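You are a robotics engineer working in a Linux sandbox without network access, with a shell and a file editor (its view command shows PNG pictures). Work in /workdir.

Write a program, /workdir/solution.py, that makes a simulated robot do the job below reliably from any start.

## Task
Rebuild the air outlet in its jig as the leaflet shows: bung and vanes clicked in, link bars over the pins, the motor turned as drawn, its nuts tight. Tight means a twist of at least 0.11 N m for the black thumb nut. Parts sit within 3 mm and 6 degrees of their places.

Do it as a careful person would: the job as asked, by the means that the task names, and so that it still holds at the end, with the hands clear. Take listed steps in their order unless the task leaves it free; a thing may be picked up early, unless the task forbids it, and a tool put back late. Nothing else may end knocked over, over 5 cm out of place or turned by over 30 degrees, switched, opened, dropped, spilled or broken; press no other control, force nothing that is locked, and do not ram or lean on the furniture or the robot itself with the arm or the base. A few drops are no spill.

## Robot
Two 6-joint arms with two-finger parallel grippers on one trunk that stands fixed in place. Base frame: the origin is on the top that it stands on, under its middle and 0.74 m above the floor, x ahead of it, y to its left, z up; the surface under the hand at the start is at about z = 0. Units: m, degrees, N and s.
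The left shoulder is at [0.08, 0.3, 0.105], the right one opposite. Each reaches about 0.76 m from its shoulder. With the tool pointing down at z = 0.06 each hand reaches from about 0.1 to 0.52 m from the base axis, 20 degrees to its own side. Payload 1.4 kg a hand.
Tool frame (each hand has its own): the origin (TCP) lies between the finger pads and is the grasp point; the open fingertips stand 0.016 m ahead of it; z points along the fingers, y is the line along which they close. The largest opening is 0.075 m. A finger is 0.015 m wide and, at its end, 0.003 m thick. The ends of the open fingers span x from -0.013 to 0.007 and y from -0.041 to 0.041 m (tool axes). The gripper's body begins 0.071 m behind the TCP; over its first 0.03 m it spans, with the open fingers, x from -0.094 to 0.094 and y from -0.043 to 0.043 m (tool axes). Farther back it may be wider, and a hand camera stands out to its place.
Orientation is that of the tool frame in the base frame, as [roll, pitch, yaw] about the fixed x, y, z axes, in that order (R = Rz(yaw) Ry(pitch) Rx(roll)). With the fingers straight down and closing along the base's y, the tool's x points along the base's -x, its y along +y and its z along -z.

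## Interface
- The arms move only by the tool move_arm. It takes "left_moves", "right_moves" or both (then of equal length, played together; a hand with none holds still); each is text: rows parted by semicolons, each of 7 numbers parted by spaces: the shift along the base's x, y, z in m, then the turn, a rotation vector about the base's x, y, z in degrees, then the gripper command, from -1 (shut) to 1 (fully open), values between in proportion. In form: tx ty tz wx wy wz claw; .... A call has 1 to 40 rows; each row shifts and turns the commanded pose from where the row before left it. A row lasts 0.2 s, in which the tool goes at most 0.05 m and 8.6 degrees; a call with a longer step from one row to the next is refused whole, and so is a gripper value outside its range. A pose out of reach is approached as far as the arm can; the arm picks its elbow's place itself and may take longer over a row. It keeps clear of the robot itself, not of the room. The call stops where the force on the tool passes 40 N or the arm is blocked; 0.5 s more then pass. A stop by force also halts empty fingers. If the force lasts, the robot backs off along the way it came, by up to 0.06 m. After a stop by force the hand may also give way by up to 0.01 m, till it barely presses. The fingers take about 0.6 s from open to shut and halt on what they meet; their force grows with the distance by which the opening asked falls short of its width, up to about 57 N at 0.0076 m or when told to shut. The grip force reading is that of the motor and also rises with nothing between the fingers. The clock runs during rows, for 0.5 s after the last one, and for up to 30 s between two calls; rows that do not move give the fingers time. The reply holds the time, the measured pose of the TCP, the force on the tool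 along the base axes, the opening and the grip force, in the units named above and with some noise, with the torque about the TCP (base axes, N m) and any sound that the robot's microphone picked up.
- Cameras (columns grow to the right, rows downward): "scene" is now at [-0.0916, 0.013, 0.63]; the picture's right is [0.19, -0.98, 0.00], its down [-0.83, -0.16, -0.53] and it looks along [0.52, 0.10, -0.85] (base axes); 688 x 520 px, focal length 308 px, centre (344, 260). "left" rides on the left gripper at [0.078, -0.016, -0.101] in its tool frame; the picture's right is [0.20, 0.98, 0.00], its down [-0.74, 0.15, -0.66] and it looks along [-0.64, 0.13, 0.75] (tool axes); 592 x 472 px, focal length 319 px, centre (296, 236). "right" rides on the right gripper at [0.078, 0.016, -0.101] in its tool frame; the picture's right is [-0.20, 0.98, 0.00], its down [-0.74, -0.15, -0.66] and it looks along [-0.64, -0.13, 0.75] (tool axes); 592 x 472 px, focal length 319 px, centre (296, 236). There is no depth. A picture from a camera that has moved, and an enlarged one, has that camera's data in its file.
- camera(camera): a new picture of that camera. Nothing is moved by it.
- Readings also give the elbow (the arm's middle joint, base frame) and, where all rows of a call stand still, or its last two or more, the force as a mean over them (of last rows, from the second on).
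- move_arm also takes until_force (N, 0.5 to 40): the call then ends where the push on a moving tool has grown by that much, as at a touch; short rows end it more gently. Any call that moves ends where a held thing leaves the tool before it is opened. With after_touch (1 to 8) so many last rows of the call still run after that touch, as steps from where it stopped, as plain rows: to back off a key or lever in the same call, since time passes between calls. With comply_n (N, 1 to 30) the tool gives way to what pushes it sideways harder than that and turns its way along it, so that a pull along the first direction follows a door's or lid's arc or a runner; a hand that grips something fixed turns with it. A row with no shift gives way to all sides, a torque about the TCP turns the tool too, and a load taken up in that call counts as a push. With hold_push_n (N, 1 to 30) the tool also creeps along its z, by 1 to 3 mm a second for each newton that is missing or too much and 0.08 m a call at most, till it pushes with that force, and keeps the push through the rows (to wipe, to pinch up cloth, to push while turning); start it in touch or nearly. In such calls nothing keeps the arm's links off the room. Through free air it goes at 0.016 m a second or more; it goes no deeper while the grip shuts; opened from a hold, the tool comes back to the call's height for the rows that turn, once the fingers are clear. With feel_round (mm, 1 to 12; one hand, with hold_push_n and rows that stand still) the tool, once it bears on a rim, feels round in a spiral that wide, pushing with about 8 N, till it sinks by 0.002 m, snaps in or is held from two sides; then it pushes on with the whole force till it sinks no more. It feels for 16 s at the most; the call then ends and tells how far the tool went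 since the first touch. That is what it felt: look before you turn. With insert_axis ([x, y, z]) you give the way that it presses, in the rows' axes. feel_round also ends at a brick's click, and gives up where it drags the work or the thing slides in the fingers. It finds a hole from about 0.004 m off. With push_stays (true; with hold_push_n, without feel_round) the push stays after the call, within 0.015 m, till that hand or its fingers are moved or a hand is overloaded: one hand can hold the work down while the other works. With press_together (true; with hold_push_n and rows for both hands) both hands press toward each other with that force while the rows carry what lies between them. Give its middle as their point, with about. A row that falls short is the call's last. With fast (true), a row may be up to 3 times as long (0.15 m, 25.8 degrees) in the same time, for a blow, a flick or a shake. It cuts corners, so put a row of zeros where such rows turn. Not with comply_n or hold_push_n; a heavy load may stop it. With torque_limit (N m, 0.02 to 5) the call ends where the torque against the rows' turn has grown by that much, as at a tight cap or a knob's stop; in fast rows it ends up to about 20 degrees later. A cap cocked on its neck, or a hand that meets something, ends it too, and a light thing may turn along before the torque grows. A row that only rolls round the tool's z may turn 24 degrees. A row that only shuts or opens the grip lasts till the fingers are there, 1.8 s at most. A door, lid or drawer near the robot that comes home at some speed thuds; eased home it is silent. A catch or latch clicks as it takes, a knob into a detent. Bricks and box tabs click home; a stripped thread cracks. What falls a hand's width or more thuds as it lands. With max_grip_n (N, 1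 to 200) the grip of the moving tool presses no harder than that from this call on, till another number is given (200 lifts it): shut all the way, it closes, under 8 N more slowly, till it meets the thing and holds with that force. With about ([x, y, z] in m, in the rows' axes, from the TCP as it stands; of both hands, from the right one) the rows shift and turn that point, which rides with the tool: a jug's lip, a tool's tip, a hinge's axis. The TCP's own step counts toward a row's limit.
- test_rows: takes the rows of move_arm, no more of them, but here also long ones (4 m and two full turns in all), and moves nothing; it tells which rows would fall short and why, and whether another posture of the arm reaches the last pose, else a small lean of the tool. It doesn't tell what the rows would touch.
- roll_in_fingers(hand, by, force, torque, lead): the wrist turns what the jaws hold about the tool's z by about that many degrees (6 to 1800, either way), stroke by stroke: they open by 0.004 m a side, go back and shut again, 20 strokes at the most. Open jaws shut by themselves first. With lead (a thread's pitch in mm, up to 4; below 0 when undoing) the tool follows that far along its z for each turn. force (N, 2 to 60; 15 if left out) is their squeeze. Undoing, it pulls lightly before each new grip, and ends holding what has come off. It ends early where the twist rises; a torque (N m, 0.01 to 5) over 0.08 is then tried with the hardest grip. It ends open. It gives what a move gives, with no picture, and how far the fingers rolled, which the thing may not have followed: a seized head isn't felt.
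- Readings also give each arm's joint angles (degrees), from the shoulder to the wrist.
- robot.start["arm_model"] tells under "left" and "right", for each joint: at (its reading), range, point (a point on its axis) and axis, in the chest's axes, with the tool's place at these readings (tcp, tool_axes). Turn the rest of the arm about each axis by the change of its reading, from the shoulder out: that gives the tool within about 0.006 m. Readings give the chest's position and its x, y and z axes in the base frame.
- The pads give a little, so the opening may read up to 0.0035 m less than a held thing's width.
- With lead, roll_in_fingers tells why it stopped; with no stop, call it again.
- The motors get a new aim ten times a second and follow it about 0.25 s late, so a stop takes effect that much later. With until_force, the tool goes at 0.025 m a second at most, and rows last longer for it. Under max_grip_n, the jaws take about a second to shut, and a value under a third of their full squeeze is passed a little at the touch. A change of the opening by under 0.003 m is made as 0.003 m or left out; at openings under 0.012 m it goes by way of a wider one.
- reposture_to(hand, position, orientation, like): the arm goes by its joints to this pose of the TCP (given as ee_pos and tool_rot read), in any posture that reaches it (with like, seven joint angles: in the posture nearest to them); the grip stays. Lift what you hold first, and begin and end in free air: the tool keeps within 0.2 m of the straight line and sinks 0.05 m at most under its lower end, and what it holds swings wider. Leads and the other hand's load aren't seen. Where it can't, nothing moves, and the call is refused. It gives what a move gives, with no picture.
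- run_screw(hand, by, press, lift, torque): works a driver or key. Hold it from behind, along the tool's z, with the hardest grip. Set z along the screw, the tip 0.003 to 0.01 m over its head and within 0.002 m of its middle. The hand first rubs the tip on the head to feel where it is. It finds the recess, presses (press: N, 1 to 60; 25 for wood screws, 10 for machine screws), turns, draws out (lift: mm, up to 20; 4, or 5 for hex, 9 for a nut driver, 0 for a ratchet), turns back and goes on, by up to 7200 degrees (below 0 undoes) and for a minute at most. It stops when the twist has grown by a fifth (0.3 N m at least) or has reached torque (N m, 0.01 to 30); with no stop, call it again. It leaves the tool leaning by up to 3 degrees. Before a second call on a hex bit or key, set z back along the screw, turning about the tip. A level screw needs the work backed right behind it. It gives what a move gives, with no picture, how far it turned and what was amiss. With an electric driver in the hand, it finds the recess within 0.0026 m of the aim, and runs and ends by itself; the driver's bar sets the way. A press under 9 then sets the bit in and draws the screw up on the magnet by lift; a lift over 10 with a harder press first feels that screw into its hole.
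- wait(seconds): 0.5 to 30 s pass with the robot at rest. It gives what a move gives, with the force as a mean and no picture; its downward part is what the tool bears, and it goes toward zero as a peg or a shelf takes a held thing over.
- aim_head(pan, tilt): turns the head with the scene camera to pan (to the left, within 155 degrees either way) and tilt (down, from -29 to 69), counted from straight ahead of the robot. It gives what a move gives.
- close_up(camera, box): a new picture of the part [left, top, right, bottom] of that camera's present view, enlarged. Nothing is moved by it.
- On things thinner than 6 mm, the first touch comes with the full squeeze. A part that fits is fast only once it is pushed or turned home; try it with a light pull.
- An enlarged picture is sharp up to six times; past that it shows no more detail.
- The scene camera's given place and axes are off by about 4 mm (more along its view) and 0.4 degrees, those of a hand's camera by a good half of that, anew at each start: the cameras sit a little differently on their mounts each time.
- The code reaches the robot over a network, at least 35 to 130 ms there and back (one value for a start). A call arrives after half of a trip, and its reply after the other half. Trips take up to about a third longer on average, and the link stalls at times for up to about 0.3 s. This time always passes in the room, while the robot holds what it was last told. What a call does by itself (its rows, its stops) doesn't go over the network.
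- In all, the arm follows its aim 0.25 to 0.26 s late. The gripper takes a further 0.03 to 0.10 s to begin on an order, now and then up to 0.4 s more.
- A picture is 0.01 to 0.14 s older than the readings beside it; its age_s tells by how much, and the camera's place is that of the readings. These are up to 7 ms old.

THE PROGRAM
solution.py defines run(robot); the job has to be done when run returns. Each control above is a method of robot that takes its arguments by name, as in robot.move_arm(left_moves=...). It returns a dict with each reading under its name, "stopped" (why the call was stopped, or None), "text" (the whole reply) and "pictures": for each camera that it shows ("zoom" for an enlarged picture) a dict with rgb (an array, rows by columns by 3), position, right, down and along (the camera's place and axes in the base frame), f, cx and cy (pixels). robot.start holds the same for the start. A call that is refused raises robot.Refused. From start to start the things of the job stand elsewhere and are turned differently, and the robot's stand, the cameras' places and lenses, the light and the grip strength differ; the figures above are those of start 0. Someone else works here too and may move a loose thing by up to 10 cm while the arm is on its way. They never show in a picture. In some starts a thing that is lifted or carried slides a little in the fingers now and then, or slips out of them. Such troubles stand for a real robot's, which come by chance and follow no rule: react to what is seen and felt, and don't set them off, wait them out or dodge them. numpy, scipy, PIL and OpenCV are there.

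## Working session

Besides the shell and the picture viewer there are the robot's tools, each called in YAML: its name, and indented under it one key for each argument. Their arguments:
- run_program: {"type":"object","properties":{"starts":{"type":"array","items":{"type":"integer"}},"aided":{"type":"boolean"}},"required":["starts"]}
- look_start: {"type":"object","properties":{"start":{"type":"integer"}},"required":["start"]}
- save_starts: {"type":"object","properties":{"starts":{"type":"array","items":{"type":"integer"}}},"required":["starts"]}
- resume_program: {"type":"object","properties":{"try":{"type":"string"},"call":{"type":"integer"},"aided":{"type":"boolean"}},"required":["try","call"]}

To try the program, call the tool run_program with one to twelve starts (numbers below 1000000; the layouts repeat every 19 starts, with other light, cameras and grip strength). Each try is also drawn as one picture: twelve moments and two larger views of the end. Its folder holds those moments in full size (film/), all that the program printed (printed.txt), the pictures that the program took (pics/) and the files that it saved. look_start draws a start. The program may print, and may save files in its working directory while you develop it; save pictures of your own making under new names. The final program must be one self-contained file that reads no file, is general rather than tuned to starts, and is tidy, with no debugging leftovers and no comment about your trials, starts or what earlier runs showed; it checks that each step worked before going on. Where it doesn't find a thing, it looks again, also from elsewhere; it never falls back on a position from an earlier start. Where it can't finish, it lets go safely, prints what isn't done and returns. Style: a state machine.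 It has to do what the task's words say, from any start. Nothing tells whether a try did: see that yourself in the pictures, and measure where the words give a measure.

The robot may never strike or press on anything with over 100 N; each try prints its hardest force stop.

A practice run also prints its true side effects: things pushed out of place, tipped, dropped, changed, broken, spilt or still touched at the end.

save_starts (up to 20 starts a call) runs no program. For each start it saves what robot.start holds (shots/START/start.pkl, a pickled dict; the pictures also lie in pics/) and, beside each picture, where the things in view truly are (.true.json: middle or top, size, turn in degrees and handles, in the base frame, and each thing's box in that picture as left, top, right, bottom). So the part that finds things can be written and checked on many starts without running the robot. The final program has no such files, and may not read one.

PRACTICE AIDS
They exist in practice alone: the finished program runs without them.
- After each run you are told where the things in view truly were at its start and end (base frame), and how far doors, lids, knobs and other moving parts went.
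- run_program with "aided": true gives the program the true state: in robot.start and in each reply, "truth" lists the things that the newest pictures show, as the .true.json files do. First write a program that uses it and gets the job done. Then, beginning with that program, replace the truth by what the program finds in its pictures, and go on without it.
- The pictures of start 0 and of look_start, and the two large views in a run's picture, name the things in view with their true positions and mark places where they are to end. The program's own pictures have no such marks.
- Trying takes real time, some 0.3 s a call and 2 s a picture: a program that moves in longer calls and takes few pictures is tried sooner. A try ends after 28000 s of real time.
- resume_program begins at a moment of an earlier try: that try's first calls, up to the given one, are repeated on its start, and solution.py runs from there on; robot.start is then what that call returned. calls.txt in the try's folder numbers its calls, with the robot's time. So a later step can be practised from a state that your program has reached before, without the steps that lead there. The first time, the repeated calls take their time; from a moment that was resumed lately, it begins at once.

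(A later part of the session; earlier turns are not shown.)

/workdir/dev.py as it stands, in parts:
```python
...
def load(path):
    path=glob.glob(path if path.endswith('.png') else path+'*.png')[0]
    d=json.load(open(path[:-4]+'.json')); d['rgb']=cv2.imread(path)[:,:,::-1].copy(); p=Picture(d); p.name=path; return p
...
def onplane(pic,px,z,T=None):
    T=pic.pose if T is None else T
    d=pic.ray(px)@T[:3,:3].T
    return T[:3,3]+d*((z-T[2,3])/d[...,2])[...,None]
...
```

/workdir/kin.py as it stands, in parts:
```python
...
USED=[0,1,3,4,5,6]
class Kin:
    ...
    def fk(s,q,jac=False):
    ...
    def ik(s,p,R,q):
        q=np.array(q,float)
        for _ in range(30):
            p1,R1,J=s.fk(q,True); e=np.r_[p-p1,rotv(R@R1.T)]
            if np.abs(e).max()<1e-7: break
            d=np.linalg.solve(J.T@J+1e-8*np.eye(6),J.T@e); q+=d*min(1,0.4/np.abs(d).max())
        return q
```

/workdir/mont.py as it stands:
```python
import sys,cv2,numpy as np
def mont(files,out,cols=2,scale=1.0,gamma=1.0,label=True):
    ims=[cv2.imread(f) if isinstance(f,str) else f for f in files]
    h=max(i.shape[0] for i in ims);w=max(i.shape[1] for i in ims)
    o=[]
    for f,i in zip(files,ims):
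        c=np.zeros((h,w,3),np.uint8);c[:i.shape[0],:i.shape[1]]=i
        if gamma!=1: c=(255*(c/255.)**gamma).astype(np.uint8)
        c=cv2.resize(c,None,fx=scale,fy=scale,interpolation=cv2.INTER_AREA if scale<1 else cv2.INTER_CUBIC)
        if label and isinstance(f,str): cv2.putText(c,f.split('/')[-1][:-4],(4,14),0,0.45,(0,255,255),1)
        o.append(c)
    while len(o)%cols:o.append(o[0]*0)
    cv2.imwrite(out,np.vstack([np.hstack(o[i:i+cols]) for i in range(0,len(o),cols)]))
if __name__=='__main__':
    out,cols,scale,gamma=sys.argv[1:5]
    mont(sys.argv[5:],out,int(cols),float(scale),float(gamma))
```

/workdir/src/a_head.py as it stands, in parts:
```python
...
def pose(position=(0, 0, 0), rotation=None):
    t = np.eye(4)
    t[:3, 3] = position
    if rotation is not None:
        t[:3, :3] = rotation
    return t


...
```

```bash
cd /workdir; python3 - <<'EOF'
from dev import *
from kin import Kin,USED
L=pickle.load(open(glob.glob('runs/007*/log.pkl')[0],'rb'))
def tool(r,h): return pose(r[h+'_ee_pos'],Rotation.from_euler('xyz',r[h+'_tool_rot'],degrees=True).as_matrix())
out={}
for i,(n,k,r) in enumerate(L):
    if 'set' not in r: continue
    h=r['h'];K=Kin(L[0][2],h)
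    q=np.radians(np.array(r[h+'_joint angles'])[USED]); T=tool(r,h); q=K.ik(T[:3,3],T[:3,:3],q); qc=K.ik(*r['cmd'],q)
    out.setdefault(r['set'],[]).append(np.degrees(qc-q)*[1,-1,1,1,1,1])
for k,v in out.items(): print(k); print(np.array(v).T)
EOF
```

```text
(0.22, -0.15, 0.12)
[[-0.26  0.41  0.48  0.5   0.56  0.44  0.14  0.33  0.4   0.06  0.2   0.29  0.36  0.36 -0.48 -0.54 -0.64 -0.56 -0.59 -0.68 -0.51 -0.6  -0.6  -0.64 -0.6  -0.57 -0.62]
 [-1.4   0.6   0.71  0.7   0.78  0.8   0.8   0.61  0.68  0.78  0.85  0.9   0.87  0.92 -1.11 -1.12 -1.12 -1.18 -1.13 -0.83 -0.97 -1.02 -0.9  -0.85 -0.92 -0.69 -0.74]
 [-1.5   0.53  0.61  0.61  0.66  0.67  0.73  0.68  0.66  0.59  0.69  0.74  0.77  0.66 -1.52 -1.53 -1.41 -1.42 -1.47 -1.06 -1.2  -1.29 -1.36 -1.15 -1.23 -1.16 -1.21]
 [-1.46  1.2   1.24  1.12  1.17  1.29  1.1   1.1   1.13  1.26  0.95  1.03  1.05  1.11 -1.07 -1.17 -1.24 -1.19 -1.26 -1.37 -1.21 -1.25 -1.28 -1.25 -1.16 -1.3  -1.38]
 [-1.17  1.13  1.14  0.99  0.99  0.79  0.78  0.94  1.    0.8   0.91  0.99  1.07  0.92 -1.17 -1.11 -1.17 -1.   -1.02 -1.16 -0.91 -0.99 -1.1  -1.12 -0.95 -1.   -1.08]
 [-0.8   1.1   0.87  0.68  0.75  0.82  0.52  0.71  0.78  0.23  0.38  0.46  0.54  0.62 -0.98 -0.94 -1.05 -0.76 -0.8  -0.89 -0.92 -1.01 -1.11 -1.05 -0.81 -0.78 -0.84]]
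(0.55, -0.4, 0.14)
[[-0.14 -0.02  0.02  0.09  0.17  0.26  0.31  0.4   0.46  0.41  0.45  0.42  0.48  0.55  0.02 -0.02 -0.07 -0.13 -0.17 -0.24 -0.3  -0.37 -0.45 -0.53 -0.45 -0.55 -0.35]
 [-1.61  1.36  1.2   1.15  1.2   1.39  1.38  1.19  1.26  1.35  1.33  1.39  1.47  1.55 -1.78 -1.54 -1.32 -1.27 -1.36 -1.33 -1.05 -1.1  -1.13 -1.16 -0.92 -0.97 -1.15]
 [-1.72 -0.48 -1.02 -1.09 -1.06 -0.81 -0.86 -0.99 -0.92 -0.81 -0.87 -0.83 -0.73 -0.62 -1.76 -1.38 -0.99 -0.84 -0.97 -0.83 -0.47 -0.48 -0.43 -0.44 -0.07 -0.08 -0.39]
 [-1.05  1.83  2.12  2.13  2.13  1.73  1.85  2.07  2.06  1.28  1.42  1.53  1.59  1.64 -1.03 -1.21 -1.25 -1.22 -1.07 -1.26 -1.43 -1.55 -1.6  -1.71 -1.75 -1.74 -1.19]
 [-1.13  0.92  0.78  0.84  0.93  1.04  1.08  1.19  1.21  0.79  0.76  0.8   0.88  0.95 -1.11 -0.96 -1.04 -1.13 -0.69 -0.76 -0.84 -0.91 -0.99 -1.07 -0.99 -1.15 -0.77]
 [-0.78  0.89  0.77  0.84  0.75  0.86  0.82  0.9   0.88  0.6   0.65  0.62  0.68  0.75 -0.78 -0.64 -0.63 -0.62 -0.59 -0.67 -0.73 -0.8  -0.54 -0.62 -0.49 -0.59 -0.67]]
(0.33, 0.1, 0.12)
[[-0.39  0.21  0.26  0.3   0.4   0.49  0.56  0.6   0.72  0.79  0.32  0.39  0.44  0.5  -0.7  -0.67 -0.63 -0.39 -0.47 -0.56 -0.4  -0.46 -0.33 -0.39 -0.3  -0.41 -0.34]
 [-1.04  1.36  1.43  1.5   1.57  1.61  1.67  1.45  1.2   1.26  1.26  1.29  1.15  1.27 -1.09 -0.9  -0.93 -0.91 -0.93 -0.71 -0.87 -0.92 -0.9  -0.94 -0.86 -0.91 -0.92]
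 [-1.21  1.38  1.22  1.23  1.29  1.05  1.11  0.93  0.71  0.77  0.61  0.65  0.66  0.77 -1.18 -0.82 -0.89 -0.78 -0.85 -0.4  -0.56 -0.59 -0.65 -0.66 -0.79 -0.81 -0.79]
 [-1.43  1.21  1.26  0.89  0.97  1.04  1.12  1.15  1.35  1.43  1.39  1.45  1.5   1.09 -1.44 -1.56 -1.6  -1.75 -1.77 -1.89 -1.8  -1.89 -1.78 -1.89 -1.38 -1.4  -1.57]
 [-1.47  1.23  1.17  0.91  0.99  1.03  1.11  1.19  1.29  1.37  0.93  1.01  1.08  1.19 -1.59 -1.32 -1.4  -1.08 -1.17 -1.14 -0.96 -1.04 -1.13 -1.2  -1.07 -1.21 -1.2 ]
 [-1.34  1.09  0.91  0.57  0.66  0.71  0.78  0.82  0.96  1.03  0.72  0.79  0.76  0.85 -1.27 -1.14 -1.19 -0.77 -0.86 -0.91 -0.93 -0.99 -0.85 -0.91 -0.97 -1.06 -1.01]]
```

```bash
cd /workdir
python3 - <<'EOF'
from dev import *
from kin import Kin,USED
def tool(r,h): return pose(r[h+'_ee_pos'],Rotation.from_euler('xyz',r[h+'_tool_rot'],degrees=True).as_matrix())
L=pickle.load(open(glob.glob('runs/006*/log.pkl')[0],'rb'));h='right';K=Kin(L[0][2],h)
E=[];W=[]
for n,k,r in L:
    if 'joint' not in r: continue
    q=np.radians(np.array(r[h+'_joint angles'])[USED]); T=tool(r,h); q=K.ik(T[:3,3],T[:3,:3],q); qc=K.ik(*r['cmd'],q)
    E.append(np.degrees(qc-q)); W.append(np.r_[r[h+'_mean force'],r[h+'_wrist_torque']])
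E=np.array(E);W=np.array(W);A=np.c_[E,np.ones(len(E))]
B=np.linalg.lstsq(A,W,rcond=None)[0]; print(B.T,(A@B-W).std(0))
J=K.fk(q,True)[2]; print(np.linalg.pinv(J[:3].T)); print(J.T@B[:6].T*57.3)
# table corners
for s,px in {15:[(45,60),(45,445),(662,382),(595,15)],3:[(33,130),(130,515)],8:[(42,195),(658,205)],17:[(38,58),(58,472)],5:[(5,318),(628,435),(545,95)],4:[(48,222),(482,128),(688,350)],11:[(15,280)],10:[(48,215)],14:[(652,430),(525,178)]}.items():
    p=load(f'shots/{s}/pics/000_scene.png'); print(s,(onplane(p,px,0)[:,:2]*1e3).round().tolist())
EOF
```

```text
[[ 0.28 -1.4   1.64  0.03  0.04 -0.14  0.1 ]
 [-1.3  -0.81  0.89 -0.03  0.06 -0.16  0.05]
 [-0.07  0.23  1.44 -0.21 -0.01  0.    0.04]
 [ 0.02  0.    0.    0.02  0.05 -0.02 -0.01]
 [ 0.03  0.01 -0.   -0.04  0.03  0.01 -0.01]
 [-0.01  0.02  0.01 -0.01  0.    0.05  0.  ]] [0.43 0.29 0.24 0.02 0.02 0.02]
[[-1.13  1.37 -1.3  -2.25  0.61  0.04]
 [ 2.18  0.69 -0.65 -1.14 -1.17  0.37]
 [ 0.01 -2.67 -0.91  1.24 -0.01 -0.11]]
[[-23.78  -0.66   1.5   -1.13   0.71   1.21]
 [  2.25  -1.64 -26.26   0.79   0.41   1.3 ]
 [  7.26  23.03 -52.62   0.36  -0.57   4.29]
 [  5.5   22.77 -27.93  -2.68  -0.64   3.87]
 [ 10.65   0.29  -0.88   0.49  -3.59   0.54]
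 [ -2.14  -2.82   1.71   0.58   0.8   -3.16]]
15 [[806.0, 634.0], [-47.0, 635.0], [-46.0, -617.0], [796.0, -633.0]]
3 [[805.0, 627.0], [-52.0, 637.0]]
8 [[791.0, 608.0], [-53.0, -625.0]]
17 [[787.0, 678.0], [-55.0, 678.0]]
5 [[-94.0, 731.0], [-92.0, -512.0], [789.0, -443.0]]
4 [[813.0, 492.0], [814.0, -900.0], [-55.0, -779.0]]
11 [[-98.0, 571.0]]
10 [[-48.0, 742.0]]
14 [[-46.0, -617.0], [780.0, -800.0]]
```

```bash
cd /workdir && ls -la . src tmp runs | head -100
```

```text
.:
total 72
drwxr-xr-x  8 agent agent 4096 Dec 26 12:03 .
drwxr-xr-x 22 root  root  4096 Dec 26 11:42 ..
-rw-r--r--  1 agent agent 5279 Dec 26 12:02 dev.py
-rw-r--r--  1 agent agent 1969 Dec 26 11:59 fit_frame.py
-rw-r--r--  1 agent agent 3280 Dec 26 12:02 fit_parts.py
-rw-r--r--  1 agent agent 1298 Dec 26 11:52 kin.py
-rw-r--r--  1 agent agent 2300 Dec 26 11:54 lib0.py
-rw-r--r--  1 agent agent  873 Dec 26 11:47 mont.py
drwxr-xr-x  2 agent agent 4096 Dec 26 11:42 pics
drwxr-xr-x 13 agent agent 4096 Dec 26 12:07 runs
drwxr-xr-x 21 agent agent 4096 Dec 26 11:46 shots
-rw-r--r--  1 agent agent 5117 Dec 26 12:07 solution.py
drwxr-xr-x  2 agent agent 4096 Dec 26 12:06 src
drwxr-xr-x  3 agent agent 4096 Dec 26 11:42 start0
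drwxr-xr-x  2 agent agent 4096 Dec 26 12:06 tmp

runs:
total 52
drwxr-xr-x 13 agent agent 4096 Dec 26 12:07 .
drwxr-xr-x  8 agent agent 4096 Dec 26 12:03 ..
drwxr-xr-x  4 agent agent 4096 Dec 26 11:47 002_start12
drwxr-xr-x  4 agent agent 4096 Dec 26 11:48 003_start0
drwxr-xr-x  4 agent agent 4096 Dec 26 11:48 003_start1
drwxr-xr-x  4 agent agent 4096 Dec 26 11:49 003_start2
drwxr-xr-x  4 agent agent 4096 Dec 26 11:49 003_start3
drwxr-xr-x  4 agent agent 4096 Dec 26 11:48 003_start4
drwxr-xr-x  4 agent agent 4096 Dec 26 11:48 003_start5
drwxr-xr-x  4 agent agent 4096 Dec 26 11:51 004_start12
drwxr-xr-x  4 agent agent 4096 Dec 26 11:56 005_start0
drwxr-xr-x  4 agent agent 4096 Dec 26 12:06 006_start3
drwxr-xr-x  4 agent agent 4096 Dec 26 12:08 007_start22

src:
total 32
drwxr-xr-x 2 agent agent 4096 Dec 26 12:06 .
drwxr-xr-x 8 agent agent 4096 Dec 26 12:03 ..
-rw-r--r-- 1 agent agent 1904 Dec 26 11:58 a_head.py
-rw-r--r-- 1 agent agent 4762 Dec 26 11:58 b_shape.py
-rw-r--r-- 1 agent agent 1302 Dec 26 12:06 c_models.py
-rw-r--r-- 1 agent agent 7788 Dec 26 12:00 d_fit.py

tmp:
total 326248
drwxr-xr-x 2 agent agent     4096 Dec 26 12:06 .
drwxr-xr-x 8 agent agent     4096 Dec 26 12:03 ..
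-rw-r--r-- 1 agent agent  1038623 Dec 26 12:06 a.png
-rw-r--r-- 1 agent agent  2133646 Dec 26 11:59 b.png
-rw-r--r-- 1 agent agent 66403833 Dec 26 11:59 fg.pkl
-rw-r--r-- 1 agent agent 66405992 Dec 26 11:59 fg2.pkl
-rw-r--r-- 1 agent agent 66405879 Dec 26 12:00 fg3.pkl
-rw-r--r-- 1 agent agent 66405928 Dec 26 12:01 fg4.pkl
-rw-r--r-- 1 agent agent  2021661 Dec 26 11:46 m0.png
-rw-r--r-- 1 agent agent  1968038 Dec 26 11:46 m1.png
-rw-r--r-- 1 agent agent  1996202 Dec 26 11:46 m2.png
-rw-r--r-- 1 agent agent  2015432 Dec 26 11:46 m3.png
-rw-r--r-- 1 agent agent  1532245 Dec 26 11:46 m4.png
-rw-r--r-- 1 agent agent 55674962 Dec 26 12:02 parts.pkl
-rw-r--r-- 1 agent agent    37573 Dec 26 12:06 sweep.pkl
```

```bash
cd /workdir && cat src/a_head.py src/b_shape.py src/c_models.py
```

```text
"""Rebuilds the air conditioner outlet in its jig: bung, vanes, link bars, motor, nuts.

Parts are found in the pictures by fitting the outlines of small 3-D models.  The hand
cameras see the held part and the outlet frame together, and the arms are steered by
the difference between the two, with their joint friction made up for.  Units: m, rad.
"""
import cv2
import numpy as np
from scipy import ndimage
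from scipy.spatial import ConvexHull
from scipy.spatial.transform import Rotation

MM = 1e-3
DEG = np.pi / 180
EX, EY, EZ = np.eye(3)


# ---------------------------------------------------------------------------- poses

def rot(vector):
    """Rotation matrix of a rotation vector."""
    return cv2.Rodrigues(np.array(vector, float))[0]


def rotvec(matrix):
    return Rotation.from_matrix(matrix[:3, :3]).as_rotvec()


def unit(v):
    v = np.asarray(v, float)
    return v / (np.linalg.norm(v, axis=-1, keepdims=True) + 1e-12)


def wrap(angle):
    return (angle + np.pi) % (2 * np.pi) - np.pi


def pose(position=(0, 0, 0), rotation=None):
    t = np.eye(4)
    t[:3, 3] = position
    if rotation is not None:
        t[:3, :3] = rotation
    return t


def shift(x=0.0, y=0.0, z=0.0):
    return pose((x, y, z))


def turn(axis, angle):
    return pose(rotation=rot(np.asarray(axis) * angle))


def flat_pose(x, y, z, yaw):
    return pose((x, y, z), rot(EZ * yaw))


def yaw_of(t):
    return np.arctan2(t[1, 0], t[0, 0])


def inv(t):
    return pose(-t[:3, :3].T @ t[:3, 3], t[:3, :3].T)


def apply(t, points):
    return np.asarray(points, float) @ t[:3, :3].T + t[:3, 3]


def offset(six):
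    """Pose of a shift and a rotation vector."""
    return pose(six[:3], rot(six[3:]))


def as_six(t):
    return np.r_[t[:3, 3], rotvec(t)]


def spread(*values):
    """Three uncertainties in mm and three in degrees."""
    return np.array(values, float) * [MM, MM, MM, DEG, DEG, DEG]


# --------------------------------------------------------------------------- shapes

class Shape:
    """Edges to look for in a picture and triangles that hide them.

    Each edge has two ends, the normals of its two faces, and a shade: +1 where the
    face seen is known to be brighter than what lies beyond, -1 darker, 0 unknown.
    """

    def __init__(self, ends=(), normals=(), shade=(), triangles=()):
        self.ends = np.reshape(ends, (-1, 2, 3))
        self.normals = np.reshape(normals, (-1, 2, 3))
        self.shade = np.reshape(shade, -1)
        self.triangles = np.reshape(triangles, (-1, 3, 3))

    def __add__(self, other):
        return Shape(*(np.concatenate([getattr(self, k), getattr(other, k)])
                       for k in ("ends", "normals", "shade", "triangles")))

    def at(self, t):
        return Shape(apply(t, self.ends), self.normals @ t[:3, :3].T, self.shade,
                     apply(t, self.triangles))

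    def mute(self):
        """The same body as a mere obstacle to the view."""
        return Shape(triangles=self.triangles)

    def only(self, test):
        """Keeps the edges whose middle (x, y, z in mm) passes the test."""
        keep = test(*(self.ends.mean(1) / MM).T)
        return Shape(self.ends[keep], self.normals[keep], self.shade[keep], self.triangles)


def cover(outline):
    """Splits a simple counter-clockwise polygon into triangles of indices."""
    def area(a, b, c):
        return (b[0] - a[0]) * (c[1] - a[1]) - (b[1] - a[1]) * (c[0] - a[0])

    left, out = list(range(len(outline))), []
    while len(left) > 2:
        for k in range(len(left)):
            ear = [left[k - 2], left[k - 1], left[k]]
            a, b, c = outline[ear]
            if area(a, b, c) >= 0 and not any(
                    min(area(a, b, p), area(b, c, p), area(c, a, p)) > 0
                    for p in outline[[i for i in left if i not in ear]]):
                break
        out.append(ear)
        left.remove(ear[1])
    return out


def loft(rings, shade=0):
    """Closed body through counter-clockwise rings of points (mm), from the bottom up."""
    rings = np.array(rings, float) * MM
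    ahead = np.roll(rings, -1, 1)
    side = unit(np.cross(ahead[1:] - rings[:-1], rings[1:] - ahead[:-1]))
    lids = np.broadcast_to(EZ, (1,) + rings.shape[1:])
    faces = np.concatenate([-lids, side, lids])
    ends = [np.stack([rings, ahead], 2), np.stack([rings[:-1], rings[1:]], 2)]
    normals = [np.stack([faces[:-1], faces[1:]], 2), np.stack([np.roll(side, 1, 1), side], 2)]
    ends, normals = (np.concatenate([a.reshape(-1, 2, 3) for a in x]) for x in (ends, normals))
    walls = [np.stack([rings[:-1], ahead[:-1], ahead[1:]], 2),
             np.stack([rings[:-1], ahead[1:], rings[1:]], 2)]
    lid = np.array(cover(rings[0, :, :2]))
    triangles = [w.reshape(-1, 3, 3) for w in walls] + [rings[-1][lid], rings[0][lid[:, ::-1]]]
    return Shape(ends, normals, np.full(len(ends), shade), np.concatenate(triangles))


def level(outline, z):
    return np.c_[outline, np.full(len(outline), z)]


def circle(radius, x=0.0, y=0.0, n=24):
    a = (np.arange(n) + 0.5) * 2 * np.pi / n
    radius *= 2 / (1 + np.cos(np.pi / n))
    return np.c_[x + radius * np.cos(a), y + radius * np.sin(a)]


def rectangle(x0, x1, y0, y1):
    return np.array([(x0, y0), (x1, y0), (x1, y1), (x0, y1)], float)


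def rounded(half_x, half_y, radius, x=0.0, y=0.0):
    a = (np.arange(4)[:, None] + np.linspace(0, 1, 4)) * np.pi / 2
    corner = np.array([(1, 1), (-1, 1), (-1, -1), (1, -1)]) * (half_x - radius, half_y - radius)
    return (corner[:, None] + radius * np.stack([np.cos(a), np.sin(a)], 2)).reshape(-1, 2) + (x, y)


def prism(outline, z0, z1, shade=0):
    return loft([level(outline, z0), level(outline, z1)], shade)


def box(x0, x1, y0, y1, z0, z1, shade=0):
    return prism(rectangle(x0, x1, y0, y1), z0, z1, shade)


def lathe(profile, x=0.0, y=0.0, shade=0, n=24):
    """Round body of (radius, z) pairs."""
    return loft([level(circle(r, x, y, n), z) for r, z in profile], shade)


def hole(outline, z, shade=1):
    """Rim of a hole in a level face."""
    ring = level(outline, z) * MM
    ahead = np.roll(ring, -1, 0)
    wall = unit(np.cross(EZ, ahead - ring))
    return Shape(np.stack([ring, ahead], 1), np.stack([np.tile(EZ, (len(ring), 1)), wall], 1),
                 np.full(len(ring), 2 * shade))


def hull(points):
    """Convex obstacle round some points (mm)."""
    points = np.array(points, float) * MM
    h = ConvexHull(points)
    t = points[h.simplices]
    flip = np.sum(np.cross(t[:, 1] - t[:, 0], t[:, 2] - t[:, 0]) * h.equations[:, :3], 1) < 0
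    t[flip] = t[flip, ::-1]
    return Shape(triangles=t)


def join(shapes):
    return sum(shapes, Shape())


# ---------------------------------------------------------------- the parts (in mm)
# The frame's axes: origin on the table under its middle, x toward its back wall,
# y toward the drain hole, z up.

DECK = 21.0
SLOTS = (165, 127, 89, 51, -3, -41, -79, -117)
DRAIN = (-13.0, 203.0)
WELL = (0.0, -178.0)
STUDS = (27.0, -27.0)

FRAME_BODY = join([
    box(-43, 43, -225, 225, 5, DECK),
    loft([level(rectangle(32, 43, -140, 225), DECK), level(rectangle(40, 43, -140, 225), 39)]),
    box(-43, -40, -140, 225, DECK, 25),
    box(-40, 34, -140, -137, DECK, 33),
    box(-52.7, 52.7, -253, 253, 0, 5),
    box(-50.4, 50.4, 226.4, 232.4, 5, 14),
    box(-50.4, 50.4, -232.4, -226.4, 5, 14)])
SLOT_RIMS = [hole(rectangle(-8.5, 8.5, y - 2.5, y + 2.5), DECK) for y in SLOTS]
DRAIN_RIM = hole(circle(7.15, *DRAIN), DECK - 0.5)
WELL_RIM = hole(circle(17.75, *WELL, n=36), DECK - 0.5)
STUD_PINS = [lathe([(2, DECK), (2, 34), (1, 35.2)], x, WELL[1], n=12) for x in STUDS]
FRAME_LINES = join([
    FRAME_BODY.only(lambda x, y, z: (abs(y) > 224) & (abs(x) < 30) & (z > 3) & (abs(y) != 226.4)),
    Shape(*(getattr(FRAME_BODY.only(lambda x, y, z: (z > 38) & (x > 42.5)), k)
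            for k in ("ends", "normals", "shade"))),
    box(-43, 43, -225, -142, 5, DECK).only(lambda x, y, z: (abs(x) > 42) & (z > 20))])
```

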